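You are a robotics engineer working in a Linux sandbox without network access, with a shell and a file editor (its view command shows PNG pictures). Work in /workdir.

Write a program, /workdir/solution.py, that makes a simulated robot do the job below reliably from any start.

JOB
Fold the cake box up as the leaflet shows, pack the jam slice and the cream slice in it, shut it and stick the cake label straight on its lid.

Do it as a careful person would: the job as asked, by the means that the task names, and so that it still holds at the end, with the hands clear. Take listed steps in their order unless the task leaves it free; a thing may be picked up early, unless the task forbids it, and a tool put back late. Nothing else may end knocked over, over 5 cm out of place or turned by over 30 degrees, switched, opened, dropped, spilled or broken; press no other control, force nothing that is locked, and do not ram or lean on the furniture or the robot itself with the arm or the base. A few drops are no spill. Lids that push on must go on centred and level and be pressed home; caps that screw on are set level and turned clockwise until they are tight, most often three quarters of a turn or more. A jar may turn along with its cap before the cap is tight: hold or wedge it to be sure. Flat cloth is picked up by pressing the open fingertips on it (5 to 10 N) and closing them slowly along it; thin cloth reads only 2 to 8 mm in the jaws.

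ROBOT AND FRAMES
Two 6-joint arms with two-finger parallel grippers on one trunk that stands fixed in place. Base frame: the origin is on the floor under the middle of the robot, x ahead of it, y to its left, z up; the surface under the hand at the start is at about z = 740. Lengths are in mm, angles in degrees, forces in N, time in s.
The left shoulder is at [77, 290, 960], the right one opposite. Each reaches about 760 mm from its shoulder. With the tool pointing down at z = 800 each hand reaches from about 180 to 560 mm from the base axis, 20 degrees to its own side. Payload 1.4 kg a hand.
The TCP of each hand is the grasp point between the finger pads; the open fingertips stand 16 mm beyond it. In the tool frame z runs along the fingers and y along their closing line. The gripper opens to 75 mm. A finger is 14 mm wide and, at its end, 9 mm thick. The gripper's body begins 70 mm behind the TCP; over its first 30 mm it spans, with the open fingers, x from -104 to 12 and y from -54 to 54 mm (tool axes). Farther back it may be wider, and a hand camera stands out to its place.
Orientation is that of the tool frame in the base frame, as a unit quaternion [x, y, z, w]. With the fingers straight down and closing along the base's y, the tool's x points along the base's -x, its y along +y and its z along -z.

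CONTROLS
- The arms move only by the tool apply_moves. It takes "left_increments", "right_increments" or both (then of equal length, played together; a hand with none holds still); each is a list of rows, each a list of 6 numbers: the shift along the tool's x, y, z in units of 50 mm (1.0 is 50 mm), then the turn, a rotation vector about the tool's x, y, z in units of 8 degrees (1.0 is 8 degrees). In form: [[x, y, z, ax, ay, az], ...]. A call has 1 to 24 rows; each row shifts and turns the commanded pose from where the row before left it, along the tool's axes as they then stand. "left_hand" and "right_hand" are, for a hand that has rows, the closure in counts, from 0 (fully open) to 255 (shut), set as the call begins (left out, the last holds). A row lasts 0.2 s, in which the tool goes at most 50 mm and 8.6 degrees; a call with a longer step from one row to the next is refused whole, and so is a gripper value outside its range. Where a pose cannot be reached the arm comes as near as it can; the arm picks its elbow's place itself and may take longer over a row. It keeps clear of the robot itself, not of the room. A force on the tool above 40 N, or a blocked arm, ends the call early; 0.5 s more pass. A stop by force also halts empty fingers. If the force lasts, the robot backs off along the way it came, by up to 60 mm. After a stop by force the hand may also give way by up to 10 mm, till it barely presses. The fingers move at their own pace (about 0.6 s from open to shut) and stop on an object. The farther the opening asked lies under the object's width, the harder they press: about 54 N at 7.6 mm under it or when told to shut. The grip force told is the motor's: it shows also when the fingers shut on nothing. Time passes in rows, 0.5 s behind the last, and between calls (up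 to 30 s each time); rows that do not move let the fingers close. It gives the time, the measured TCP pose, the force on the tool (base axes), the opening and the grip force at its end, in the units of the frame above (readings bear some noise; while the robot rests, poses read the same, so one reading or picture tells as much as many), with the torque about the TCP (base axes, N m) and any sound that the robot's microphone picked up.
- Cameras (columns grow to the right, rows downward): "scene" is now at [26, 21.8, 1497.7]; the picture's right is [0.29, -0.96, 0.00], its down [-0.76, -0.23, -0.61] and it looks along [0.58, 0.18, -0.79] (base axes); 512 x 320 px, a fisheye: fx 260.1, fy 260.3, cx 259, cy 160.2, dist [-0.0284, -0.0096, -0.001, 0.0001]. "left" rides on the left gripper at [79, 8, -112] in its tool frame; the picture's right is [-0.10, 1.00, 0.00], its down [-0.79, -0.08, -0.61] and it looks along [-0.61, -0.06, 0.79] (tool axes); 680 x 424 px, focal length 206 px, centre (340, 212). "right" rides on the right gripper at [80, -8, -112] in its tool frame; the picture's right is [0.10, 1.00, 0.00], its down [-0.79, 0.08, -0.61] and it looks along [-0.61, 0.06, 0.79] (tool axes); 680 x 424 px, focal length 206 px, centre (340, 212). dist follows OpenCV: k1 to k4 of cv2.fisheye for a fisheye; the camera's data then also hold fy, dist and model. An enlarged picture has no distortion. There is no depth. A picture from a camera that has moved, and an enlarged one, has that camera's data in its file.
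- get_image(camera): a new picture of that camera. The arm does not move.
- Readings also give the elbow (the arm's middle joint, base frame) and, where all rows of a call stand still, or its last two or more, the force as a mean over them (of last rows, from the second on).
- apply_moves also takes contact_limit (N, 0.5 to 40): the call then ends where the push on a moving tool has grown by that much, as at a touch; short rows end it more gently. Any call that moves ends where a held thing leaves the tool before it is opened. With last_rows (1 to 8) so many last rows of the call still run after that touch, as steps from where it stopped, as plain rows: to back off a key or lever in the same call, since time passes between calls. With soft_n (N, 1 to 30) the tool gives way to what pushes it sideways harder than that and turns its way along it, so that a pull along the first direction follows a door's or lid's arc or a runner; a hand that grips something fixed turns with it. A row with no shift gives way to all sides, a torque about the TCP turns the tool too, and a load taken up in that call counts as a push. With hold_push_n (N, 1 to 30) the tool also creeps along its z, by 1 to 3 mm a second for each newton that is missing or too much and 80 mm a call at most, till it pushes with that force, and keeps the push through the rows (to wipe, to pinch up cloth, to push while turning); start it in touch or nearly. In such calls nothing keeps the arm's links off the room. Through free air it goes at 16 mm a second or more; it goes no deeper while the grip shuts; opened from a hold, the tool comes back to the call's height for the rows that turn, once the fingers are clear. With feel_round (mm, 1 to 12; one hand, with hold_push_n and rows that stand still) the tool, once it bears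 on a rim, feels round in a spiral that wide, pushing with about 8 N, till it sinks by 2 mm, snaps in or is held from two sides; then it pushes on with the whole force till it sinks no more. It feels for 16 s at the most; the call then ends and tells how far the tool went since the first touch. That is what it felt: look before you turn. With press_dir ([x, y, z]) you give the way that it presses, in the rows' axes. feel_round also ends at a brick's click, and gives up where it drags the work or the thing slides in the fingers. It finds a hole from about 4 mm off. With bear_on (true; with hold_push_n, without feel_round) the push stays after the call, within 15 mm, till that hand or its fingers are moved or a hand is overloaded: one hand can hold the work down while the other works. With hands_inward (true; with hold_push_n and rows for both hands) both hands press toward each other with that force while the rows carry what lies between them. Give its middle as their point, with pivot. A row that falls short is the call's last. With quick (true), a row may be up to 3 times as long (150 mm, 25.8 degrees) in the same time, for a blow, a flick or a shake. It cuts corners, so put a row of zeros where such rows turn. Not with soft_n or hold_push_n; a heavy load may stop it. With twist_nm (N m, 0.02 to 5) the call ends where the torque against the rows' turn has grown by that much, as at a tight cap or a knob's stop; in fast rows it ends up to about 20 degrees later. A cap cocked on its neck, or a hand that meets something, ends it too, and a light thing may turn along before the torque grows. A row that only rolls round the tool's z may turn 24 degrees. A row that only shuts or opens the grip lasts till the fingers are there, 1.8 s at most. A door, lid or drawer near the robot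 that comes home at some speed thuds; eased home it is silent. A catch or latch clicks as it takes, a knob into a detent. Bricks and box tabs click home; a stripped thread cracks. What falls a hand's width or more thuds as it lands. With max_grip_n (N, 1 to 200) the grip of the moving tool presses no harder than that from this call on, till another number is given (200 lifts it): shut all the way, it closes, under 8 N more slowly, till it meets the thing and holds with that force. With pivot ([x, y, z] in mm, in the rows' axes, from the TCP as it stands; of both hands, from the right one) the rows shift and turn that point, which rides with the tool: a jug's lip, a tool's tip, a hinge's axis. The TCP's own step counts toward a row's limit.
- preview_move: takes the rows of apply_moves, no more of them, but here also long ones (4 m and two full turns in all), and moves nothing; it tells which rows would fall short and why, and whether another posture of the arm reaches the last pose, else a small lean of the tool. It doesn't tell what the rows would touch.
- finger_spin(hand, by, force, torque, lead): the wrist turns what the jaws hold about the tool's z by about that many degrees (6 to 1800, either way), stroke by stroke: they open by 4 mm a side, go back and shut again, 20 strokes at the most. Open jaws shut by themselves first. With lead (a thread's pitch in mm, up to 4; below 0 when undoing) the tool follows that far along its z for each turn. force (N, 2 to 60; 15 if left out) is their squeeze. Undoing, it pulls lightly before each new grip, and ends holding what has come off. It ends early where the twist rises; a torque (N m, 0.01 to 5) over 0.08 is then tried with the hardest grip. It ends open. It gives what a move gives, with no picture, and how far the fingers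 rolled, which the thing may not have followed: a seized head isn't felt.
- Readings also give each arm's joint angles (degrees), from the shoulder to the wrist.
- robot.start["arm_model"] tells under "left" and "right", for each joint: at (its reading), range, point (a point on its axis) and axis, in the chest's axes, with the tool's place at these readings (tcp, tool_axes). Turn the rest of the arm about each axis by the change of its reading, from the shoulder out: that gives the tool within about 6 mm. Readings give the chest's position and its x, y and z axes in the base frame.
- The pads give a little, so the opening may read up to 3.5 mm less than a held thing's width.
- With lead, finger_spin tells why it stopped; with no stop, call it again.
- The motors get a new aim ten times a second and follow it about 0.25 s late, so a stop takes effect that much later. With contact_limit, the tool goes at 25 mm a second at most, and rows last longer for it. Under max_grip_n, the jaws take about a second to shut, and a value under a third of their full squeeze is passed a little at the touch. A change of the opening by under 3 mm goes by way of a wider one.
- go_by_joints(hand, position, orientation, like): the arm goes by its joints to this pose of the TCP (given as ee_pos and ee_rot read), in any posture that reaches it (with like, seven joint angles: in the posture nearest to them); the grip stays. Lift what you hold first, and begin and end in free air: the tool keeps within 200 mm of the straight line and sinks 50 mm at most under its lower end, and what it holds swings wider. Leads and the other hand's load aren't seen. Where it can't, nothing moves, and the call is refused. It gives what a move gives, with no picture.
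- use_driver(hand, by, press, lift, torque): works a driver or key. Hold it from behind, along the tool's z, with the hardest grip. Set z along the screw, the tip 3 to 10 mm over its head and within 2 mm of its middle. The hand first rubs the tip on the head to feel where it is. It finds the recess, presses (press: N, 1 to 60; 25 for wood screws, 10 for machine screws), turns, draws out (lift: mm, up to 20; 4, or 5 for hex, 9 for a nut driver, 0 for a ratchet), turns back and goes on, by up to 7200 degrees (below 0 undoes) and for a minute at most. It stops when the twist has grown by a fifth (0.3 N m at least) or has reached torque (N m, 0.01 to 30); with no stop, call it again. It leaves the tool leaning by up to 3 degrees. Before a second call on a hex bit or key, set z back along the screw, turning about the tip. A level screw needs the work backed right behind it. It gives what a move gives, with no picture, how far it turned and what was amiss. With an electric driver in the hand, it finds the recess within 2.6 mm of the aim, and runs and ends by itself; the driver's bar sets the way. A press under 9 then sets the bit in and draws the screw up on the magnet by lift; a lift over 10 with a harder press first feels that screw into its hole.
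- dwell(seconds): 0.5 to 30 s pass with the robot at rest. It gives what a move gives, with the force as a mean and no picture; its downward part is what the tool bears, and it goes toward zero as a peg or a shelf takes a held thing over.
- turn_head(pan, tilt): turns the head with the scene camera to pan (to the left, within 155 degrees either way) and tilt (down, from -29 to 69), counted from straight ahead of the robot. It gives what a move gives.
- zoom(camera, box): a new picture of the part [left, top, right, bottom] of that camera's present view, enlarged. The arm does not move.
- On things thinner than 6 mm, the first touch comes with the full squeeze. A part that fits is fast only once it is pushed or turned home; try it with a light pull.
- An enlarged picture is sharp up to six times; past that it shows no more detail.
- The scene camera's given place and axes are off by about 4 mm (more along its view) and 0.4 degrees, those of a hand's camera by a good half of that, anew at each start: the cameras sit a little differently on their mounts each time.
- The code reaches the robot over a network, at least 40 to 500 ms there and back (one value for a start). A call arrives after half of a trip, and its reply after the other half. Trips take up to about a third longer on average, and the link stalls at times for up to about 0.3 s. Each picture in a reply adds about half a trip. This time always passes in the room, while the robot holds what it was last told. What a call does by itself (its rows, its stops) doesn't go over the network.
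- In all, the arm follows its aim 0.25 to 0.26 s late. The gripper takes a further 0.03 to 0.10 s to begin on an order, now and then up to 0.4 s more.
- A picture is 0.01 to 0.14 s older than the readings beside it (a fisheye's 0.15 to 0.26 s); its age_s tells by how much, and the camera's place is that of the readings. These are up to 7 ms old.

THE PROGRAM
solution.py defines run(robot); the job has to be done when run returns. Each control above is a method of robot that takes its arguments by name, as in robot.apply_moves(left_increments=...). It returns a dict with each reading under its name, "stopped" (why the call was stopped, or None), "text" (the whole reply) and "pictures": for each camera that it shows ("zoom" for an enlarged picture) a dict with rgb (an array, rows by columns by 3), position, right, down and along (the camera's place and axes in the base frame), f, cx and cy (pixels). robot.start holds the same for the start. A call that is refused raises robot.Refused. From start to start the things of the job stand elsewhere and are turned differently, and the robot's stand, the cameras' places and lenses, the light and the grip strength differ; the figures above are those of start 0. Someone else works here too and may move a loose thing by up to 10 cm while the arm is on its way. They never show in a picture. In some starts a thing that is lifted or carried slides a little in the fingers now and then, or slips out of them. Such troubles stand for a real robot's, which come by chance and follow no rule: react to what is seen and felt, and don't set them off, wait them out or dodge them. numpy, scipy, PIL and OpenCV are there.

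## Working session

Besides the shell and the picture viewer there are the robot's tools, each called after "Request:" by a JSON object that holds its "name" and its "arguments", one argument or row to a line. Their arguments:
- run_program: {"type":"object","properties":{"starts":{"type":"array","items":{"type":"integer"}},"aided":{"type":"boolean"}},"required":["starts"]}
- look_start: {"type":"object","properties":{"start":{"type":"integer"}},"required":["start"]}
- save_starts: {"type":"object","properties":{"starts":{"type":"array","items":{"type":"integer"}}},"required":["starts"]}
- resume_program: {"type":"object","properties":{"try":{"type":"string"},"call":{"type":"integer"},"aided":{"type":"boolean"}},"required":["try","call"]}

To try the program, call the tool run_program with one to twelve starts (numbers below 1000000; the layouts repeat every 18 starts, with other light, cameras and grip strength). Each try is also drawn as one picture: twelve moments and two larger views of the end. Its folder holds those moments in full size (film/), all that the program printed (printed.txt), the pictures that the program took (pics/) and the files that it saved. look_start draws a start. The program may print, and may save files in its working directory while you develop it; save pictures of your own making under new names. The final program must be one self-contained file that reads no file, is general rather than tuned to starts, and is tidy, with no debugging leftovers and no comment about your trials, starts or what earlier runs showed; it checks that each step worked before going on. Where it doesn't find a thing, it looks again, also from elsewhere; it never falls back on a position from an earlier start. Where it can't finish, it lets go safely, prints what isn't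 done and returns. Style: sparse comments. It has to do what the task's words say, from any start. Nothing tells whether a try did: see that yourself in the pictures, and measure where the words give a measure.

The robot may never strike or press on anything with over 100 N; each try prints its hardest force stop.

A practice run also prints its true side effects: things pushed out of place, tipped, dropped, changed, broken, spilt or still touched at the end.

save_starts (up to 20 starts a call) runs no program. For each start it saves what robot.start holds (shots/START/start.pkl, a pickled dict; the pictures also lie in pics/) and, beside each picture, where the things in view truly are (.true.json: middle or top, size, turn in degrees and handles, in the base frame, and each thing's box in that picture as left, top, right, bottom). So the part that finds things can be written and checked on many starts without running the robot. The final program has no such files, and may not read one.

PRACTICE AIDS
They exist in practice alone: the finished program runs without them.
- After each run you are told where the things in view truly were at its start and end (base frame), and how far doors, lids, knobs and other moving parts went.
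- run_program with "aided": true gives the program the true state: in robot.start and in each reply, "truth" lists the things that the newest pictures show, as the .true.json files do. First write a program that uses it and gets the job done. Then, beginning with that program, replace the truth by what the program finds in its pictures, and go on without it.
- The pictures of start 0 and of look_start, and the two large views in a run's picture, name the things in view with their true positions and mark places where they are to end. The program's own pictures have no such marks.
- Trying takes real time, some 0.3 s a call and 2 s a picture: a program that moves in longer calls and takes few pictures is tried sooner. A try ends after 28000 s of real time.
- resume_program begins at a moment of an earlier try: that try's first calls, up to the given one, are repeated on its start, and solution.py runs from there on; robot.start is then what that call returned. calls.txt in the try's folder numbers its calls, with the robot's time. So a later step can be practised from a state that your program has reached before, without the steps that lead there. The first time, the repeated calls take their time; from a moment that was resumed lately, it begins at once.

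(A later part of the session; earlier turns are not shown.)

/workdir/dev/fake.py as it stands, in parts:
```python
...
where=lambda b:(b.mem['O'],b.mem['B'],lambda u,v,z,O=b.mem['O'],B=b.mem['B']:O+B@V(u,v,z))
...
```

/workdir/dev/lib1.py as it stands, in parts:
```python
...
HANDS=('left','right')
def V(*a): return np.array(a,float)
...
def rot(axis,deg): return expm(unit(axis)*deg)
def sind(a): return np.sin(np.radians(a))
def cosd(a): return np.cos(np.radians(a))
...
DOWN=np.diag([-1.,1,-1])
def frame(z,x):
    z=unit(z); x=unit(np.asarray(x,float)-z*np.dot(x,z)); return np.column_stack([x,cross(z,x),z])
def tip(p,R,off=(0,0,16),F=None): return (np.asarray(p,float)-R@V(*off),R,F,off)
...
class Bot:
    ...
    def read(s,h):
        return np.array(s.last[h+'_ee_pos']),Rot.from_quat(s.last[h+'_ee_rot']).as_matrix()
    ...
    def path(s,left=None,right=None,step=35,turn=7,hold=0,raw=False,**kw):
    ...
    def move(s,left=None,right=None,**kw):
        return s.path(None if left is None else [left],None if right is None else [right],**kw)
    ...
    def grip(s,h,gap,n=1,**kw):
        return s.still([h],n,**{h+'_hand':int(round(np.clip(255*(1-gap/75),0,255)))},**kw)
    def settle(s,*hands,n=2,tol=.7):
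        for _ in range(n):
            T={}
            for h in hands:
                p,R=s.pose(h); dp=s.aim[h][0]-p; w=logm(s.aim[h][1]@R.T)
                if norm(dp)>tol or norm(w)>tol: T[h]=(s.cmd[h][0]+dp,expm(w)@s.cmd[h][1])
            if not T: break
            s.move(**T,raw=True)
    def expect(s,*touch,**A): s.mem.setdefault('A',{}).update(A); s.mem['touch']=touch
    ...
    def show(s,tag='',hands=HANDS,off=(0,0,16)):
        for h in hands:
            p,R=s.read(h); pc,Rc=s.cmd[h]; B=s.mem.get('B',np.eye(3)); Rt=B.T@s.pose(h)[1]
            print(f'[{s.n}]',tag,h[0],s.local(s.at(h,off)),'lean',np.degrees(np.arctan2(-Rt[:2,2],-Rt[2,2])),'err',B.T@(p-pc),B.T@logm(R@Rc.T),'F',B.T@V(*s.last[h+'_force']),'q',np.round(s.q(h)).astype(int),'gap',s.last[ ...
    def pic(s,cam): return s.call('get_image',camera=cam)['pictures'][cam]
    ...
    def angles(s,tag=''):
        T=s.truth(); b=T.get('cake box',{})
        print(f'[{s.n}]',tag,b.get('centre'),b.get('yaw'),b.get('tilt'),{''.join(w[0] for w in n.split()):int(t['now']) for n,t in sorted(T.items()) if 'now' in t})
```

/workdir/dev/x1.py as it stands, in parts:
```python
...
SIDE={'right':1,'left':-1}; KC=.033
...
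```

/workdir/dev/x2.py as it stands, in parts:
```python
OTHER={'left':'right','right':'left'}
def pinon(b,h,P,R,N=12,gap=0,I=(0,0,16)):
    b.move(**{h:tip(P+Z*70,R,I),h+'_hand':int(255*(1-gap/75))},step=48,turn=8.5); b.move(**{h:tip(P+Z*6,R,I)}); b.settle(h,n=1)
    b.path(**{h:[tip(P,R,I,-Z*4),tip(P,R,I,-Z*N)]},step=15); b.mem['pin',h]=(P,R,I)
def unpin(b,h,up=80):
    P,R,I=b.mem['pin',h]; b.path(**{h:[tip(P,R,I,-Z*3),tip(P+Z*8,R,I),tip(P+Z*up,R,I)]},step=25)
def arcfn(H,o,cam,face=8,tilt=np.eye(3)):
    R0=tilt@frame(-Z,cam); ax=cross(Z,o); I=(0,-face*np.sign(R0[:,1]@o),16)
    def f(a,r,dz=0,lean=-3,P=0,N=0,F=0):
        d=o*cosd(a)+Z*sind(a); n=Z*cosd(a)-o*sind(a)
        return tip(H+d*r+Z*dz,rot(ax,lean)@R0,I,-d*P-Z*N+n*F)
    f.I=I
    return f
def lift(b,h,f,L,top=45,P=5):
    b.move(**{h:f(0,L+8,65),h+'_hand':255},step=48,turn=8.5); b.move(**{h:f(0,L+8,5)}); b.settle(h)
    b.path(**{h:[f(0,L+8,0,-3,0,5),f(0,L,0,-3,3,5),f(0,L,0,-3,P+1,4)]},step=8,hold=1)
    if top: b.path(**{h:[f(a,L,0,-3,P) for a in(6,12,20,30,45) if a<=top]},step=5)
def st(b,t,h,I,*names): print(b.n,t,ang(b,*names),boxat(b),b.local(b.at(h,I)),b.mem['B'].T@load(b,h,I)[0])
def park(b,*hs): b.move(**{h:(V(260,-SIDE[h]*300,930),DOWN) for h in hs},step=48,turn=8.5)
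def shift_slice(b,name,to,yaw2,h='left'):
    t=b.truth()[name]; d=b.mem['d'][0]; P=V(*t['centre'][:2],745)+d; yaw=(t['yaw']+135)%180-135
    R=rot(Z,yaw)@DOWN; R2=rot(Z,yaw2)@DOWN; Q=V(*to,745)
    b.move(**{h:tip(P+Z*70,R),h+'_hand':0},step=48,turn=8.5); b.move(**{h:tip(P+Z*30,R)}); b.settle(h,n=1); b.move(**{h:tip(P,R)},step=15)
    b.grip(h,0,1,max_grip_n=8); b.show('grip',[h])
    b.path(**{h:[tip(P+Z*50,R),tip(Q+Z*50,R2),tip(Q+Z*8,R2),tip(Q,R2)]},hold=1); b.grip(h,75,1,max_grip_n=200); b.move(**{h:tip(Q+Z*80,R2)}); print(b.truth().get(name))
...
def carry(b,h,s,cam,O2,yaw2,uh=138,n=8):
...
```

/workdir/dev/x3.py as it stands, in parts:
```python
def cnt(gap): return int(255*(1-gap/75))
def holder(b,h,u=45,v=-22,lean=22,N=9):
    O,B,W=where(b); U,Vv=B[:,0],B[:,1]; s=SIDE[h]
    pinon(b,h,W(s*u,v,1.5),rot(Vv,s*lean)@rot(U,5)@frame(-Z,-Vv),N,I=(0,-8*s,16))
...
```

```bash
cd /workdir; cat > dev/x4.py <<'E'
def sideflap(b,h,uh=100,v=-18):
    O,B,W=where(b); U,Vv=B[:,0],B[:,1]; s=SIDE[h]; g=OTHER[h]; nm=[h[0]+n for n in('ow','wt','iw')]
    pinon(b,g,W(s*uh,v,1.5),rot(Vv,-s*48)@frame(-Z,-Vv),11,I=(0,8*s,16)); st(b,'pin',g,(0,8*s,16),*nm)
    f=arcfn(W(s*138,v,0),s*U,-Vv); lift(b,h,f,55.3,top=20); st(b,20,h,f.I,*nm)
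    for p in((32,55,-3,0,3,0,1),(45,55,-3,0,2,0,1),(60,55,-3,0,2,0,1),(75,55,-8,10,1,0,1),(95,36,0,28,0,0,2),(120,30,0,38,0,0,3),(140,28,0,42,0,0,4),(155,28,0,42,0,0,5)):
        b.move(**{h:f(*p)},step=8); st(b,p[0],h,f.I,*nm)
    b.path(**{h:[f(140,28,0,42),f(110,32,0,38),f(70,45,0,30),f(65,90,0,20)]},step=15); unpin(b,g); st(b,'rest',h,f.I,*nm)
def side(b,h):
    O,B,W=where(b); U,Vv=B[:,0],B[:,1]; s=SIDE[h]; nm=('fw','bw')+tuple(h[0]+n for n in('fe','be','ow','wt','iw'))
    def f(u,z,lean,gap,P=0,N=0): return tip(W(s*u,0,z),rot(Vv,s*lean)@rot(U,12)@frame(-Z,-Vv),(0,-s*gap/2,16),-s*U*P-Z*N)
    def a(al,r,P): return f(85.6+r*cosd(al),r*sind(al),0,75,P,-1)
    I=(0,-s*37.5,16); b.expect(*nm[4:])
    b.move(**{h:f(156,80,0,75),h+'_hand':0},step=48,turn=8.5); b.settle(h,n=1); b.path(**{h:[f(156,50,0,75),f(148,5,0,75),f(146,0,0,75,0,5),f(139,0,0,75,3,5),f(139,0,0,75,6,4)]},step=12,hold=1); st(b,'down',h,I,*nm)
    for p in((15,53,5),(35,53,4),(55,52,3),(72,51,2)):
        b.move(**{h:a(*p)},step=6); st(b,p[0],h,I,*nm)
    b.path(**{h:[f(90,47,0,75,2),f(86.5,41,20,75,1)]},step=8); st(b,'up',h,I,*nm); b.move(**{h:f(86.5,41,45,75,1)},step=8); st(b,'tilt',h,I,*nm)
    for z,lean,gap in((41,45,58),(41,45,40),(38,0,40),(26,0,28),(16,0,16)):
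        b.move(**{h:f(86.5,z,lean,gap,1),h+'_hand':cnt(gap)},step=8,hold=1); st(b,(z,lean,gap),h,(0,-s*gap/2,16),*nm)
    for N in(12,30,200):
        b.move(**{h:f(86.5,14,0,6),h+'_hand':255},max_grip_n=N,hold=5); st(b,('shut',N),h,(0,0,16),*nm); b.show('',[h])
    b.grip(h,24,1,max_grip_n=200); st(b,'open',h,I,*nm); b.move(**{h:f(86.5,90,0,12)},step=20); st(b,'rest',h,I,*nm)
E
cat > dev/e33.py <<'E'
def run(robot):
    b=Bot(robot); where(b); shift_slice(b,'jam slice',(330,360),0)
    sideflap(b,'left'); sideflap(b,'right'); b.move(right=(V(330,-200,900),DOWN))
    holder(b,'left'); side(b,'right'); unpin(b,'left'); park(b,*HANDS); b.pic('scene'); b.angles()
E
./res.sh 035 26 dev/lib1.py dev/card.py dev/x1.py dev/x2.py dev/x3.py dev/x4.py dev/e33.py; python3 dev/fake.py 035 26
```

```text
Traceback (most recent call last):
  File "/workdir/dev/fake.py", line 85, in <module>
    run_=globals()['run']; run_(Fake()); say('dry run done')
                           ~~~~^^^^^^^^
  File "<string>", line 305, in run
  File "<string>", line 214, in shift_slice
KeyError: 'd'
```

```bash
cd /workdir; sed -i "s/d=b.mem\['d'\]\[0\]; P=V/d=b.mem.get('d',[0])[0]; P=V/" dev/x2.py; ./res.sh 035 26 dev/lib1.py dev/card.py dev/x1.py dev/x2.py dev/x3.py dev/x4.py dev/e33.py; python3 dev/fake.py 035 26 | cut -c1-220
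```

```text
47 ['run:3', 'sideflap:-15'] {'P arms': (4, 0, 'fing', 'fing')}
50 ['run:3', 'sideflap:-18', 'pinon:-107'] {'P arms': (-72, 0, 'arm1', 'arm2')}
51 ['run:3', 'sideflap:-18', 'pinon:-107'] {'arms': (-63, 5, 'arm1', 'arm2')}
51 ['run:3', 'sideflap:-18', 'pinon:-107'] {'P arms': (-55, 0, 'arm2', 'arm2')}
52 ['run:3', 'sideflap:-18', 'pinon:-107'] {'arms': (-46, 0, 'arm2', 'arm2')}
52 ['run:3', 'sideflap:-18', 'pinon:-106'] {'P arms': (-41, 0, 'arm1', 'body')}
53 ['run:3', 'sideflap:-18', 'pinon:-106'] {'arms': (-49, 2, 'arm1', 'body')}
53 ['run:3', 'sideflap:-17', 'lift:-95'] {'P arms': (-47, 0, 'arm2', 'body')}
54 ['run:3', 'sideflap:-17', 'lift:-95'] {'arms': (-38, 0, 'arm1', 'fing')}
64 ['run:3', 'sideflap:-15'] {'P arms': (4, 0, 'fing', 'fing')}
dry run done
```

```bash
cd /workdir; python3 - <<'E'
s=open('dev/x4.py').read()
s=s.replace("""    pinon(b,g,W(s*uh,v,1.5)""","""    b.move(**{h:tip(W(s*215,v,110),frame(-Z,-Vv)),g:tip(W(s*20,v,100),rot(Vv,-s*40)@frame(-Z,-Vv))},step=48,turn=8.5)
    pinon(b,g,W(s*uh,v,1.5)""")
open('dev/x4.py','w').write(s)
E
./res.sh 035 26 dev/lib1.py dev/card.py dev/x1.py dev/x2.py dev/x3.py dev/x4.py dev/e33.py; python3 dev/fake.py 035 26 | cut -c1-220
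```

```text
48 ['run:3', 'sideflap:-15'] {'P arms': (4, 0, 'fing', 'fing')}
66 ['run:3', 'sideflap:-15'] {'P arms': (4, 0, 'fing', 'fing')}
dry run done
```

Request:
{"name": "resume_program", "arguments": {
  "try": "035_start3",
  "call": 26,
  "aided": true
}}

```text
start 3: the program crashed; ended at 135 s after 69 calls; force stops 0; side effects: bx box right side is still touched; bx box right inner is still touched; picture: runs/051_start3/film.png
truly, at the start (base frame, mm): cake box middle [407.0, -41.0, 741.0], turned -89.0 degrees; jam slice middle [354.0, 199.0, 753.0], turned -63.0 degrees; cake box inside top [411.0, -41.0, 742.0], turned -89.0 degrees; cream slice middle [621.0, 228.0, 753.0], turned -139.0 degrees; cake label middle [468.0, -371.0, 815.0], turned -108.0 degrees; cake box right front ear middle [339.0, -145.0, 741.0], turned to -0.0 degrees (shut 90.0, open 0.0); cake box left front ear middle [335.0, 61.0, 741.0], turned to -0.0 degrees (shut 90.0, open 0.0); cake box right outer wall middle [409.0, -153.0, 741.0], turned to -0.0 degrees (shut 90.0, open 0.0); cake box right wall top middle [409.0, -181.0, 741.0], turned to -0.0 degrees (shut 90.0, open 0.0); cake box front wall middle [335.0, -42.0, 741.0], turned to 0.0 degrees (shut 90.0, open 0.0); cake box right inner wall middle [410.0, -209.0, 741.0], turned to -0.0 degrees (shut 90.0, open 0.0); cake box left outer wall middle [405.0, 71.0, 741.0], turned to -0.0 degrees (shut 90.0, open 0.0); cake box left wall top middle [405.0, 99.0, 741.0], turned to -0.0 degrees (shut 90.0, open 0.0); cake box left inner wall middle [404.0, 127.0, 741.0], turned to -0.0 degrees (shut 90.0, open 0.0); cake box right back ear middle [479.0, -143.0, 741.0], turned to 0.0 degrees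 (shut 90.0, open 0.0); cake box left back ear middle [475.0, 63.0, 741.0], turned to 0.0 degrees (shut 90.0, open 0.0)
truly, at the end (base frame, mm): cake box middle [407.0, -38.0, 741.0], turned -89.0 degrees; jam slice middle [337.0, 356.0, 753.0], turned -1.0 degrees; cake box inside top [411.0, -38.0, 742.0], turned -89.0 degrees; cream slice middle [621.0, 228.0, 753.0], turned -139.0 degrees; cake label middle [468.0, -371.0, 815.0], turned -108.0 degrees; cake box right wall top middle [408.0, -111.0, 794.0], turned to 16.2 degrees (shut 90.0, open 0.0); cake box right inner wall middle [408.0, -100.0, 772.0], turned to 128.6 degrees (shut 90.0, open 0.0); cake box right outer wall middle [408.0, -118.0, 767.0], turned to 103.1 degrees (shut 90.0, open 0.0); cake box front wall middle [335.0, -39.0, 741.0], turned to 0.0 degrees (shut 90.0, open 0.0); cake box left outer wall middle [405.0, 74.0, 741.0], turned to 0.0 degrees (shut 90.0, open 0.0); cake box left front ear middle [335.0, 64.0, 741.0], turned to 0.1 degrees (shut 90.0, open 0.0); cake box right front ear middle [338.0, -142.0, 741.0], turned to 0.1 degrees (shut 90.0, open 0.0); cake box right back ear middle [479.0, -140.0, 741.0], turned to 0.1 degrees (shut 90.0, open 0.0); cake box left wall top middle [405.0, 100.0, 743.0], turned to 75.8 degrees (shut 90.0, open 0.0); cake box left inner wall middle [405.0, 104.0, 771.0], turned to 6.1 degrees (shut 90.0, open 0.0); cake box back wall middle [479.0, -37.0, 741.0], turned to 0.0 degrees (shut 90.0, open 0.0)
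truly, parts that move: cake box right front ear turns from 90 (shut) to 0 (open) degrees: -0 at the start, -0 to 0.1 on the way, 0.1 at the end; cake box left front ear turns from 90 (shut) to 0 (open) degrees: -0 at the start, -0 to 0.1 on the way, 0.1 at the end; cake box right outer wall turns from 90 (shut) to 0 (open) degrees: -0 at the start, -0 to 105 on the way, 103.1 at the end; cake box right wall top turns from 90 (shut) to 0 (open) degrees: -0 at the start, -0 to 28.6 on the way, 16.2 at the end; cake box front wall turns from 90 (shut) to 0 (open) degrees: 0 at the start, 0 to 0.1 on the way, 0 at the end; cake box right inner wall turns from 90 (shut) to 0 (open) degrees: -0 at the start, -0.1 to 138.9 on the way, 128.6 at the end; cake box left outer wall turns from 90 (shut) to 0 (open) degrees: -0 at the start, -0 to -0 on the way, 0 at the end; cake box left wall top turns from 90 (shut) to 0 (open) degrees: -0 at the start, -0 to 144.5 on the way, 75.8 at the end
) [130.9  -1.1  28.2] [-3.1 -2.8  2.1]
87 55 [0.0, 0.0, 0.1, 0.0, 56.6, 13.2, 74.1] ([408.0, -39.0, 741.0], -89.0, 0) [112.5   0.6  42.4] [-3.4  3.   1.4]
88 72 [0.0, 0.0, 0.1, 0.0, 77.0, 11.9, 73.9] ([408.0, -39.0, 741.0], -89.0, 0) [94.6  2.9 50.8] [-1.4  2.   0.4]
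89 up [0.0, 0.0, 0.1, 0.0, 90.8, 11.2, 73.6] ([408.0, -39.0, 741.0], -89.0, 0) [84.7 -0.2 39.8] [0.3 1.1 0.9]
90 tilt [0.0, 0.0, 0.1, 0.001, 92.0, 11.2, 73.6] ([408.0, -39.0, 741.0], -89.0, 0) [84.9  1.1 43.3] [-0.5 -2.3 -1.3]
91 (41, 45, 58) [0.0, 0.0, 0.1, 0.0, 94.8, 11.1, 73.4] ([408.0, -39.0, 741.0], -89.0, 0) [82.9  0.2 44.5] [ 0.6  4.2 -1.2]
92 (41, 45, 40) [0.0, 0.0, 0.1, 0.1, 95.0, 11.0, 73.2] ([408.0, -39.0, 741.0], -89.0, 0) [82.9  0.5 44.2] [ 1.   3.5 -1.2]
93 (38, 0, 40) [0.0, 0.0, 0.1, 0.1, 93.8, 14.7, 100.7] ([408.0, -39.0, 741.0], -89.0, 0) [81.   0.9 38.7] [-3.4  6.2  0.3]
94 (26, 0, 28) [0.0, 0.0, 0.1, 0.1, 105.0, 16.2, 112.7] ([408.0, -39.0, 741.0], -89.0, 0) [77.4  3.2 31.9] [ 1.  -0.2 -2.4]
  [95] ['stopped in row 3 (right hand): the held thing left the tool; the commanded pose is now the measured one']
Traceback (most recent call last):
  File "solution.py", line 308, in run
    holder(b,'left'); side(b,'right'); unpin(b,'left'); park(b,*HANDS); b.pic('scene'); b.angles()
                      ~~~~^^^^^^^^^^^
  File "solution.py", line 301, in side
    b.move(**{h:f(86.5,z,lean,gap,1),h+'_hand':cnt(gap)},step=8,hold=1); st(b,(z,lean,gap),h,(0,-s*gap/2,16),*nm)
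    ~~~~~~^^^^^^^^^^^^^^^^^^^^^^^^^^^^^^^^^^^^^^^^^^^^^^^^^^^^^^^^^^^^^
  File "solution.py", line 110, in move
    return s.path(None if left is None else [left],None if right is None else [right],**kw)
           ~~~~~~^^^^^^^^^^^^^^^^^^^^^^^^^^^^^^^^^^^^^^^^^^^^^^^^^^^^^^^^^^^^^^^^^^^^^^^^^^
  File "solution.py", line 106, in path
    s.call('apply_moves',**{h+'_increments':r[i:i+24] for h,r in rows.items()},**kw)
    ~~~~~~^^^^^^^^^^^^^^^^^^^^^^^^^^^^^^^^^^^^^^^^^^^^^^^^^^^^^^^^^^^^^^^^^^^^^^^^^^
  File "solution.py", line 68, in call
    if s.strict and name=='apply_moves' and (r['stopped'] or 'out of reach' in r['text']): raise RuntimeError('cut short')
                                                                                           ^^^^^^^^^^^^^^^^^^^^^^^^^^^^^^^
RuntimeError: cut short
```

```bash
cd /workdir; cat runs/051*/printed.txt | cut -c1-200 | head -40
```

```text
[31] grip l [-243.3  -45.2    4.1] lean [ 0.1 -0.1] err [-1.9  0.7 -0.9] [ 0.1  0.1 -0. ] F [-0.3  0.5  0.9] q [ 24  33 116  30  89 -40] gap 41.7 11.5
{'name': 'jam slice', 'centre': [337.0, 356.0, 753.0], 'size': [70.0, 42.0, 27.0], 'yaw': -1.0, 'tilt': 0, 'foot_top_z': [740.0, 767.0]}
39 pin [0.0, 0.0, 0.0] ([407.0, -41.0, 741.0], -89.0, 0) [-97.4 -19.1  -1.3] [ -1.6   4.4 -12.1]
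45 20 [0.0, 6.5, 6.0] ([407.0, -41.0, 741.0], -89.0, 0) [-189.7  -18.3   12. ] [5.9 1.2 1.9]
46 32 [0.0, 12.1, 11.6] ([407.0, -41.0, 741.0], -89.0, 0) [-187.   -18.2   21.9] [ 0.5 -3.5  1.2]
47 45 [0.0, 20.0, 14.7] ([407.0, -41.0, 741.0], -89.0, 0) [-182.8  -18.3   31.1] [4.3 1.9 1.5]
48 60 [0.0, 32.6, 16.4] ([407.0, -41.0, 741.0], -89.0, 0) [-173.8  -18.6   41.3] [7.2 7.  0.4]
49 75 [0.0, 55.5, 18.0] ([407.0, -41.0, 741.0], -89.0, 0) [-154.3  -20.9   43.9] [ 2.   3.3 -0.4]
50 95 [0.0, 92.1, 16.4] ([407.0, -41.0, 741.0], -89.0, 0) [-126.6  -20.1   40.8] [-0.9  2.1 -1.7]
51 120 [0.0, 117.6, 14.2] ([407.0, -41.0, 741.0], -89.0, 0) [-114.8  -18.7   30.9] [-0.2  4.1 -2.5]
52 140 [0.0, 139.1, 10.8] ([407.0, -41.0, 741.0], -89.0, 0) [-110.5  -20.    22. ] [-0.1  0.2 -4.6]
53 155 [0.0, 144.5, 5.2] ([407.0, -41.0, 741.0], -89.0, 0) [-109.9  -20.1   20.2] [ 3.   5.2 -9.6]
55 rest [0.0, 75.9, 6.1] ([407.0, -40.0, 741.0], -89.0, 0) [-177.   -21.2   79.1] [2.3 9.3 2.2]
60 pin [0.0, 0.0, 0.0] ([407.0, -40.0, 741.0], -89.0, 0) [ 97.5 -18.3  -0.7] [  2.4   2.9 -11.9]
66 20 [0.0, 7.0, 6.9] ([407.0, -40.0, 741.0], -89.0, 0) [187.8 -18.4  12.7] [-4.8  2.   1.7]
67 32 [0.0, 12.4, 12.2] ([407.0, -40.0, 741.0], -89.0, 0) [185.8 -19.1  21.8] [-2.2 -2.1  1.6]
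68 45 [0.0, 20.6, 15.2] ([407.0, -40.0, 741.0], -89.0, 0) [180.7 -19.1  31.1] [-3.2  2.4  1.8]
69 60 [0.0, 28.6, 22.9] ([407.0, -40.0, 741.0], -89.0, 0) [170.8 -18.9  41.7] [-4.   5.8  0.3]
70 75 [0.0, 24.6, 42.2] ([407.0, -40.0, 741.0], -89.0, 0) [159.  -18.7  47.8] [-2.2 -1.9 -3. ]
71 95 [0.0, 19.5, 96.1] ([407.0, -40.0, 741.0], -89.0, 0) [120.4 -18.2  47.1] [ 2.5  3.8 -3.6]
72 120 [0.0, 21.7, 113.6] ([407.0, -40.0, 741.0], -89.0, 0) [113.6 -19.6  30.1] [ 3.   5.4 -3.1]
73 140 [0.0, 19.2, 133.7] ([407.0, -40.0, 741.0], -89.0, 0) [108.3 -19.8  23.2] [ 2.1  5.5 -5.2]
74 155 [0.0, 14.1, 138.9] ([407.0, -40.0, 741.0], -89.0, 0) [108.1 -19.9  20.9] [ 0.2  6.7 -9.8]
76 rest [0.0, 11.2, 73.4] ([407.0, -40.0, 741.0], -89.0, 0) [175.7 -20.3  77.2] [0.7 9.5 3.3]
84 down [0.0, 0.0, 0.1, 0.0, 0.1, 12.4, 78.0] ([407.0, -40.0, 741.0], -89.0, 0) [137.6  -2.4   1.7] [-6.6 -0.9 -5.6]
85 15 [0.0, 0.0, 0.1, 0.0, 6.7, 13.5, 78.0] ([407.0, -40.0, 741.0], -89.0, 0) [137.4  -1.8   9.2] [-5.4 -0.1  3.4]
86 35 [0.0, 0.0, 0.1, 0.0, 27.0, 14.3, 78.0] ([408.0, -39.0, 741.0], -89.0, 0) [130.9  -1.1  28.2] [-3.1 -2.8  2.1]
87 55 [0.0, 0.0, 0.1, 0.0, 56.6, 13.2, 74.1] ([408.0, -39.0, 741.0], -89.0, 0) [112.5   0.6  42.4] [-3.4  3.   1.4]
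88 72 [0.0, 0.0, 0.1, 0.0, 77.0, 11.9, 73.9] ([408.0, -39.0, 741.0], -89.0, 0) [94.6  2.9 50.8] [-1.4  2.   0.4]
89 up [0.0, 0.0, 0.1, 0.0, 90.8, 11.2, 73.6] ([408.0, -39.0, 741.0], -89.0, 0) [84.7 -0.2 39.8] [0.3 1.1 0.9]
90 tilt [0.0, 0.0, 0.1, 0.001, 92.0, 11.2, 73.6] ([408.0, -39.0, 741.0], -89.0, 0) [84.9  1.1 43.3] [-0.5 -2.3 -1.3]
91 (41, 45, 58) [0.0, 0.0, 0.1, 0.0, 94.8, 11.1, 73.4] ([408.0, -39.0, 741.0], -89.0, 0) [82.9  0.2 44.5] [ 0.6  4.2 -1.2]
92 (41, 45, 40) [0.0, 0.0, 0.1, 0.1, 95.0, 11.0, 73.2] ([408.0, -39.0, 741.0], -89.0, 0) [82.9  0.5 44.2] [ 1.   3.5 -1.2]
93 (38, 0, 40) [0.0, 0.0, 0.1, 0.1, 93.8, 14.7, 100.7] ([408.0, -39.0, 741.0], -89.0, 0) [81.   0.9 38.7] [-3.4  6.2  0.3]
94 (26, 0, 28) [0.0, 0.0, 0.1, 0.1, 105.0, 16.2, 112.7] ([408.0, -39.0, 741.0], -89.0, 0) [77.4  3.2 31.9] [ 1.  -0.2 -2.4]
  [95] ['stopped in row 3 (right hand): the held thing left the tool; the commanded pose is now the measured one']
Traceback (most recent call last):
```

```bash
cd /workdir
python3 - <<'E'
s=open('dev/x4.py').read()
a=s.index("    for p in((32,55"); z=s.index("        b.move(**{h:f(*p)},step=8)")
s=s[:a]+"    for p in((32,55,-3,0,3,0,1),(42,55,-3,0,2,0,1),(42,52,0,30,1,0,1),(42,48,0,50,1,0,2),(42,34,0,50,3,0,3),(45,21,0,50,4,0,4),(60,20,0,50,1,0,5),(80,20,0,48,0,0,5),(100,22,0,45,0,0,5),(120,24,0,42,0,0,5),(140,25,0,42,0,0,5),(155,25,0,42,0,0,6)):\n"+s[z:]
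open('dev/x4.py','w').write(s)
s=open('dev/lib1.py').read()
s=s.replace("if s.strict and name=='apply_moves' and (r['stopped'] or","if s.strict and name=='apply_moves' and 'left the tool' not in r['text'] and (r['stopped'] or")
open('dev/lib1.py','w').write(s)
E
./res.sh 035 26 dev/lib1.py dev/card.py dev/x1.py dev/x2.py dev/x3.py dev/x4.py dev/e33.py; python3 dev/fake.py 035 26 | cut -c1-220
```

```text
66 ['run:3', 'sideflap:-15'] {'P right feeder': (-5, 0, 'body')}
67 ['run:3', 'sideflap:-15'] {'P right feeder': (-5, 0, 'body')}
68 ['run:3', 'sideflap:-15'] {'P right feeder': (-5, 0, 'body')}
69 ['run:3', 'sideflap:-15'] {'P right feeder': (-1, 0, 'body')}
70 ['run:3', 'sideflap:-15'] {'P right feeder': (6, 0, 'body')}
dry run done
```

```bash
cd /workdir; cat > dev/e33.py <<'E'
def run(robot):
    b=Bot(robot); where(b); shift_slice(b,'jam slice',(330,360),0)
    sideflap(b,'left'); b.move(right=(V(330,-200,900),DOWN)); carry(b,'left',-1,-Y,(385,0),-90,uh=141); sideflap(b,'right'); b.move(right=(V(330,-200,900),DOWN))
    holder(b,'left'); side(b,'right'); unpin(b,'left'); park(b,*HANDS); b.pic('scene'); b.angles()
E
./res.sh 035 26 dev/lib1.py dev/card.py dev/x1.py dev/x2.py dev/x3.py dev/x4.py dev/e33.py; python3 dev/fake.py 035 26 | cut -c1-220
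```

```text
dry run done
```

Request:
{"name": "resume_program", "arguments": {
  "try": "035_start3",
  "call": 26,
  "aided": true
}}

```text
start 3: the program ran to its end; ended at 168 s after 94 calls; force stops 0; side effects: none; picture: runs/052_start3/film.png
truly, at the start (base frame, mm): cake box middle [407.0, -41.0, 741.0], turned -89.0 degrees; jam slice middle [354.0, 199.0, 753.0], turned -63.0 degrees; cake box inside top [411.0, -41.0, 742.0], turned -89.0 degrees; cream slice middle [621.0, 228.0, 753.0], turned -139.0 degrees; cake label middle [468.0, -371.0, 815.0], turned -108.0 degrees; cake box right front ear middle [339.0, -145.0, 741.0], turned to -0.0 degrees (shut 90.0, open 0.0); cake box left front ear middle [335.0, 61.0, 741.0], turned to -0.0 degrees (shut 90.0, open 0.0); cake box right outer wall middle [409.0, -153.0, 741.0], turned to -0.0 degrees (shut 90.0, open 0.0); cake box right wall top middle [409.0, -181.0, 741.0], turned to -0.0 degrees (shut 90.0, open 0.0); cake box front wall middle [335.0, -42.0, 741.0], turned to 0.0 degrees (shut 90.0, open 0.0); cake box right inner wall middle [410.0, -209.0, 741.0], turned to -0.0 degrees (shut 90.0, open 0.0); cake box left outer wall middle [405.0, 71.0, 741.0], turned to -0.0 degrees (shut 90.0, open 0.0); cake box left wall top middle [405.0, 99.0, 741.0], turned to -0.0 degrees (shut 90.0, open 0.0); cake box left inner wall middle [404.0, 127.0, 741.0], turned to -0.0 degrees (shut 90.0, open 0.0); cake box right back ear middle [479.0, -143.0, 741.0], turned to 0.0 degrees (shut 90.0, open 0.0); cake box left back ear middle [475.0, 63.0, 741.0], turned to 0.0 degrees (shut 90.0, open 0.0)
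truly, at the end (base frame, mm): cake box middle [386.0, -3.0, 741.0], turned -90.0 degrees; jam slice middle [337.0, 356.0, 753.0], turned -1.0 degrees; cake box inside top [390.0, -3.0, 742.0], turned -90.0 degrees; cream slice middle [621.0, 228.0, 753.0], turned -139.0 degrees; cake label middle [468.0, -371.0, 815.0], turned -108.0 degrees; cake box left inner wall middle [387.0, 139.0, 772.0], turned to 2.8 degrees (shut 90.0, open 0.0); cake box right wall top middle [386.0, -116.0, 785.0], turned to 95.7 degrees (shut 90.0, open 0.0); cake box left wall top middle [387.0, 135.0, 744.0], turned to 78.7 degrees (shut 90.0, open 0.0); cake box right inner wall middle [386.0, -93.0, 800.0], turned to -4.2 degrees (shut 90.0, open 0.0); cake box right front ear middle [316.0, -106.0, 741.0], turned to 0.2 degrees (shut 90.0, open 0.0); cake box left front ear middle [316.0, 100.0, 742.0], turned to 1.4 degrees (shut 90.0, open 0.0); cake box right outer wall middle [386.0, -104.0, 763.0], turned to 55.6 degrees (shut 90.0, open 0.0); cake box left outer wall middle [387.0, 109.0, 741.0], turned to 1.0 degrees (shut 90.0, open 0.0); label feeder middle [513.0, -386.0, 777.0], turned -108.0 degrees; cake box left back ear middle [457.0, 100.0, 742.0], turned to 1.4 degrees (shut 90.0, open 0.0); cake box right back ear middle [456.0, -106.0, 741.0], turned to 0.2 degrees (shut 90.0, open 0.0)
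truly, parts that move: cake box right front ear turns from 90 (shut) to 0 (open) degrees: -0 at the start, -0 to 0.2 on the way, 0.2 at the end; cake box left front ear turns from 90 (shut) to 0 (open) degrees: -0 at the start, -0 to 1.4 on the way, 1.4 at the end; cake box right outer wall turns from 90 (shut) to 0 (open) degrees: -0 at the start, -0 to 105.8 on the way, 55.6 at the end; cake box right wall top turns from 90 (shut) to 0 (open) degrees: -0 at the start, -0 to 162.9 on the way, 95.7 at the end; cake box front wall turns from 90 (shut) to 0 (open) degrees: 0 at the start, 0 to 0.3 on the way, 0.2 at the end; cake box right inner wall turns from 90 (shut) to 0 (open) degrees: -0 at the start, -10.4 to 16.9 on the way, -4.2 at the end; cake box left outer wall turns from 90 (shut) to 0 (open) degrees: -0 at the start, -0.1 to 1 on the way, 1 at the end; cake box left wall top turns from 90 (shut) to 0 (open) degrees: -0 at the start, -0 to 149.7 on the way, 78.7 at the end
 [-6.4  4.2  2.4]
103 35 [0.2, 0.0, 0.1, 0.1, 30.5, 84.3, 5.5] ([388.0, -5.0, 741.0], -90.0, 0) [126.3  -0.7  28.7] [-7.2  7.1  2.2]
104 55 [0.2, 0.0, 0.1, 0.1, 52.7, 79.6, 5.5] ([388.0, -5.0, 741.0], -90.0, 0) [113.4   1.7  43.8] [-5.2  4.5  1. ]
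105 72 [0.2, 0.0, 0.1, 0.1, 75.0, 78.7, 5.5] ([388.0, -5.0, 741.0], -90.0, 0) [95.7  4.2 53.2] [-6.7  8.8  0.1]
106 up [0.2, 0.0, 0.101, 0.1, 103.4, 77.5, 5.4] ([388.0, -5.0, 741.0], -90.0, 0) [75.   5.  49.2] [-1.4  5.9 -1.9]
107 tilt [0.2, 0.0, 0.1, 0.101, 91.1, 76.9, 5.4] ([388.0, -5.0, 741.0], -90.0, 0) [85.4  0.5 41.9] [-0.8  2.6 -0.1]
108 (41, 45, 58) [0.2, 0.0, 0.1, 0.1, 94.4, 76.7, 5.3] ([388.0, -5.0, 741.0], -90.0, 0) [83.2  1.  44.3] [-0.   0.4 -1.1]
109 (41, 45, 40) [0.2, 0.0, 0.1, 0.1, 94.9, 76.4, 5.3] ([388.0, -5.0, 741.0], -90.0, 0) [83.   1.  44.2] [ 0.2  5.  -0.6]
110 (38, 0, 40) [0.2, 0.0, 0.1, 0.1, 94.8, 100.7, 6.9] ([388.0, -5.0, 741.0], -90.0, 0) [80.9 -0.3 39.8] [-4.7  6.2 -0.3]
111 (26, 0, 28) [0.2, 0.0, 0.1, 0.1, 105.8, 113.0, 7.9] ([388.0, -5.0, 741.0], -90.0, 0) [77.3  2.2 31.9] [-0.3  2.9 -2.3]
  [112] ['stopped in row 3 (right hand): the held thing left the tool; the commanded pose is now the measured one']
112 (16, 0, 16) [0.2, 0.0, 0.1, 0.1, 88.7, 144.3, -1.5] ([387.0, -4.0, 741.0], -90.0, 0) [83.8  0.3 37.2] [0. 0. 0.]
113 ('shut', 12) [0.2, 0.1, 0.2, 0.2, 89.5, 162.0, -10.1] ([388.0, -2.0, 741.0], -90.0, 0) [76.2  3.8 31.9] [ 3.7 -4.3 -9.3]
[113]  r [76.2  3.8 31.9] lean [  1.3 -12.5] err [-6.8  3.8 17.9] [ 0.5  1.3 -0. ] F [-0.2  0.3 12.9] q [ 32  36 102  32  95  36] gap 11.5 11.0
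114 ('shut', 30) [0.2, 0.1, 0.2, 0.2, 89.0, 162.4, -9.9] ([388.0, -2.0, 741.0], -90.0, 0) [76.6  3.8 31.7] [-0.8  1.1 -8.9]
[114]  r [76.6  3.8 31.7] lean [  1.9 -12.6] err [-6.3  3.8 17.7] [ 0.6  1.9 -0.2] F [ 0.4 -1.7 10.6] q [ 32  36 102  31  94  36] gap 10.7 27.1
115 ('shut', 200) [0.2, 0.1, 0.2, 0.2, 88.9, 162.9, -10.4] ([388.0, -1.0, 741.0], -90.0, 0) [75.8  4.2 31.7] [ 0.6 -0.7 -8.9]
[115]  r [75.8  4.2 31.7] lean [  1.9 -12.6] err [-7.1  4.1 17.7] [ 0.6  1.9 -0.1] F [ 2.3 -2.9 10.2] q [ 32  36 102  31  94  36] gap 10.4 51.4
116 open [0.2, 0.0, 0.2, 0.2, 77.3, 159.9, 2.3] ([388.0, -1.0, 741.0], -90.0, 0) [117.6   0.8  14.2] [ 2.1 -3.9 -0.1]
117 rest [0.2, -0.1, 0.2, 0.201, 55.6, 96.0, -4.2] ([386.0, -3.0, 741.0], -90.0, 0) [116.4   0.2  83.5] [-2.1  1.2  3.6]
[120]  [386.0, -3.0, 741.0] -90.0 0 {'lbe': 1, 'lfe': 1, 'liw': 2, 'low': 1, 'lwt': 78, 'rbe': 0, 'rfe': 0, 'riw': -4, 'row': 55, 'rwt': 95}
```

```bash
cd /workdir; cat runs/052*/printed.txt | cut -c1-200 | head -36
```

```text
[31] grip l [-243.8  -45.4    4.1] lean [ 0.1 -0.2] err [-2.4  0.6 -0.9] [0.2 0.1 0.1] F [0.6 0.6 1.1] q [ 24  33 116  30  89 -40] gap 41.3 11.6
{'name': 'jam slice', 'centre': [337.0, 356.0, 753.0], 'size': [70.0, 42.0, 27.0], 'yaw': -1.0, 'tilt': 0, 'foot_top_z': [740.0, 767.0]}
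39 pin [0.0, 0.0, 0.0] ([407.0, -41.0, 741.0], -89.0, 0) [-97.4 -19.6  -1.3] [ -1.    3.3 -12.2]
45 20 [0.0, 6.1, 5.6] ([407.0, -41.0, 741.0], -89.0, 0) [-190.   -18.1   11.1] [7.1 3.1 2.4]
46 32 [0.0, 12.1, 11.9] ([407.0, -41.0, 741.0], -89.0, 0) [-187.2  -18.    22.2] [ 1.4 -2.7  1.1]
47 42 [0.0, 16.9, 14.7] ([407.0, -41.0, 741.0], -89.0, 0) [-184.1  -17.9   28.6] [ 2.8 -0.4  1.8]
48 42 [0.0, 24.2, 15.0] ([407.0, -41.0, 741.0], -89.0, 0) [-180.5  -18.3   34.4] [ 2.4  4.6 -1.2]
49 42 [0.0, 37.0, 15.6] ([407.0, -41.0, 741.0], -89.0, 0) [-171.7  -18.8   43.1] [ 2.4  5.6 -4.6]
50 42 [0.0, 47.4, 13.9] ([407.0, -41.0, 741.0], -89.0, 0) [-156.1  -19.6   31.5] [ 1.6  2.7 -2.4]
51 45 [0.0, 68.9, 12.1] ([407.0, -41.0, 741.0], -89.0, 0) [-143.   -18.    26.2] [ 1.5  4.6 -2.9]
52 60 [0.0, 79.6, 12.1] ([407.0, -41.0, 741.0], -89.0, 0) [-137.9  -18.3   27.5] [0.5 4.  0.7]
53 80 [0.0, 95.1, 12.0] ([407.0, -41.0, 741.0], -89.0, 0) [-130.8  -18.1   27.1] [0.5 3.4 2.1]
54 100 [0.0, 108.9, 11.8] ([407.0, -41.0, 741.0], -89.0, 0) [-125.1  -18.2   24.5] [0.9 1.4 1.5]
55 120 [0.0, 127.0, 10.1] ([407.0, -41.0, 741.0], -89.0, 0) [-118.9  -18.4   20.7] [1.4 0.9 0.7]
56 140 [0.0, 144.2, 5.5] ([407.0, -41.0, 741.0], -89.0, 0) [-116.7  -18.7   17.3] [ 2.7  2.5 -4.3]
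57 155 [0.0, 149.7, -0.4] ([407.0, -41.0, 741.0], -89.0, 0) [-116.5  -18.7   15.4] [ 4.7  4.4 -9.3]
59 rest [0.0, 79.2, 3.1] ([407.0, -41.0, 741.0], -89.0, 0) [-175.3  -20.    76.7] [0.4 5.7 3.3]
[65] grip l [-141.5   -1.9   28.7] lean [-0.  -0.1] err [-0.5 -2.   0.7] [ 0.1 -0.   0.1] F [-0.2  0.5 -0.4] q [27 46 86 47 89 28] gap 1.5 21.6
([407.0, -38.0, 741.0], -89.0, 0)
carried ([387.0, -5.0, 741.0], -90.0, 0)
73 pin [0.0, 0.0, 0.0] ([387.0, -5.0, 741.0], -90.0, 0) [ 96.9 -19.3  -0.7] [  2.7   3.7 -12.4]
79 20 [0.0, 7.1, 7.2] ([387.0, -5.0, 741.0], -90.0, 0) [188.1 -18.4  12.7] [-4.   0.4  2. ]
80 32 [0.0, 13.7, 13.4] ([388.0, -5.0, 741.0], -90.0, 0) [184.7 -18.2  24.1] [-1.9  0.3  0.4]
81 42 [0.0, 18.1, 15.1] ([388.0, -5.0, 741.0], -90.0, 0) [182.4 -18.3  29.1] [-4.2  3.2  2. ]
82 42 [0.0, 29.0, 16.1] ([388.0, -5.0, 741.0], -90.0, 0) [176.5 -18.3  37.4] [-0.6  1.2 -2.1]
83 42 [0.0, 36.7, 16.9] ([388.0, -5.0, 741.0], -90.0, 0) [168.4 -22.1  38.6] [ 3.1  7.7 -2.7]
84 42 [0.0, 45.7, 16.0] ([388.0, -5.0, 741.0], -90.0, 0) [155.  -18.6  30.2] [-0.   1.8 -1.7]
85 45 [0.0, 67.0, 14.8] ([388.0, -5.0, 741.0], -90.0, 0) [142.  -18.6  24.7] [-1.   0.5 -1.7]
86 60 [0.0, 78.1, 14.7] ([388.0, -5.0, 741.0], -90.0, 0) [136.9 -18.5  26.1] [-0.4 -0.2  1.9]
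87 80 [0.0, 92.1, 14.6] ([388.0, -5.0, 741.0], -90.0, 0) [130.6 -18.4  26. ] [-0.3  0.4  2.4]
88 100 [0.0, 105.6, 14.5] ([388.0, -5.0, 741.0], -90.0, 0) [124.6 -18.1  23.9] [-0.  -0.4  1.2]
89 120 [0.0, 120.2, 14.3] ([388.0, -5.0, 741.0], -90.0, 0) [119.1 -18.6  20. ] [-0.7  0.3  0.3]
90 140 [0.0, 139.3, 8.9] ([388.0, -5.0, 741.0], -90.0, 0) [115.8 -18.3  16.8] [-1.5  0.8 -3.8]
91 155 [0.0, 146.6, 1.1] ([388.0, -5.0, 741.0], -90.0, 0) [115.2 -18.1  15.4] [-2.9  3.2 -9.1]
93 rest [0.0, 76.1, 5.5] ([387.0, -5.0, 741.0], -90.0, 0) [175.4 -18.4  78.1] [0.5 0.1 2.2]
101 down [0.2, 0.0, 0.1, 0.1, 0.0, 91.4, 5.5] ([388.0, -5.0, 741.0], -90.0, 0) [133.5  -1.8   1.2] [-8.   3.3 -5.3]
```

```bash
cd /workdir
cat > dev/x4.py <<'E'
def sideflap(b,h,v=-18,top=115):
    O,B,W=where(b); U,Vv=B[:,0],B[:,1]; s=SIDE[h]; g=OTHER[h]; nm=[h[0]+n for n in('ow','wt','iw')]
    b.move(**{h:tip(W(s*215,v,110),frame(-Z,-Vv)),g:tip(W(-s*45,v,100),rot(Vv,-s*15)@frame(-Z,-Vv))},step=48,turn=8.5)
    pinon(b,g,W(-s*30,v,1.5),rot(Vv,-s*18)@frame(-Z,-Vv),15,I=(0,8*s,16))
    f=arcfn(W(s*141,v,0),s*U,-Vv); lift(b,h,f,52,top=12,P=6); st(b,12,h,f.I,*nm)
    for p in((22,52,0,-3,8,2),(32,52,0,-3,9),(45,52,0,-3,8),(60,52,-3,0,4),(75,52,-8,6,2),(95,40,0,15,1,0,1),(top,38,0,20,1,0,1)):
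        b.move(**{h:f(*p)},step=6); st(b,p[0],h,f.I,*nm)
    b.path(**{h:[f(85,42,0,20),f(50,50,0,20),f(50,95,0,10)]},step=15); unpin(b,g); st(b,'rest',h,f.I,*nm)
def side(b,h):
    O,B,W=where(b); U,Vv=B[:,0],B[:,1]; s=SIDE[h]; nm=('fw','bw')+tuple(h[0]+n for n in('fe','be','ow','wt','iw'))
    def f(u,z,lean,gap,P=0,N=0): return tip(W(s*u,0,z),rot(Vv,s*lean)@rot(U,12)@frame(-Z,-Vv),(0,-s*gap/2,16),-s*U*P-Z*N)
    def a(al,r,P): return f(85.6+r*cosd(al),r*sind(al),0,75,P,-1)
    I=(0,-s*37.5,16); b.expect(*nm[4:])
    b.move(**{h:f(178,80,0,75),h+'_hand':0},step=48,turn=8.5); b.settle(h,n=1); b.path(**{h:[f(178,42,0,75),f(160,22,0,75),f(153,5,0,75),f(151,0,0,75,0,5),f(143,0,0,75,3,5),f(143,0,0,75,6,4)]},step=12,hold=1); st(b,'down',h,I,*nm)
    for p in((15,57,5),(35,57,4),(55,56,3),(72,55,2)):
        b.move(**{h:a(*p)},step=6); st(b,p[0],h,I,*nm)
    b.path(**{h:[f(92,50,0,75,1),f(87.5,45,20,75,1)]},step=8); st(b,'up',h,I,*nm); b.move(**{h:f(87.5,45,54,75,1)},step=8); st(b,'tilt',h,I,*nm)
    for z,lean,gap in((44,54,50),(43,54,30),(42,30,30),(38,10,30),(32,0,26),(22,0,16)):
        b.move(**{h:f(87,z,lean,gap,1),h+'_hand':cnt(gap)},step=8,hold=1); st(b,(z,lean,gap),h,(0,-s*gap/2,16),*nm)
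    for N in(10,25,200):
        b.move(**{h:f(86.5,14,0,6),h+'_hand':255},max_grip_n=N,hold=5); st(b,('shut',N),h,(0,0,16),*nm); b.show('',[h])
    b.grip(h,24,1,max_grip_n=200); st(b,'open',h,I,*nm); b.move(**{h:f(92,90,0,24)},step=20); st(b,'rest',h,I,*nm)
E
cat > dev/e33.py <<'E'
def run(robot):
    b=Bot(robot); where(b); shift_slice(b,'jam slice',(330,360),0)
    sideflap(b,'left'); sideflap(b,'right',top=100); b.move(right=(V(330,-200,900),DOWN))
    holder(b,'left'); side(b,'right'); unpin(b,'left'); b.move(left=(V(330,200,900),DOWN)); holder(b,'right',u=30); side(b,'left'); unpin(b,'right'); park(b,*HANDS); b.pic('scene'); b.angles()
E
./res.sh 035 26 dev/lib1.py dev/card.py dev/x1.py dev/x2.py dev/x3.py dev/x4.py dev/e33.py; python3 dev/fake.py 035 26 | cut -c1-220
```

```text
dry run done
```

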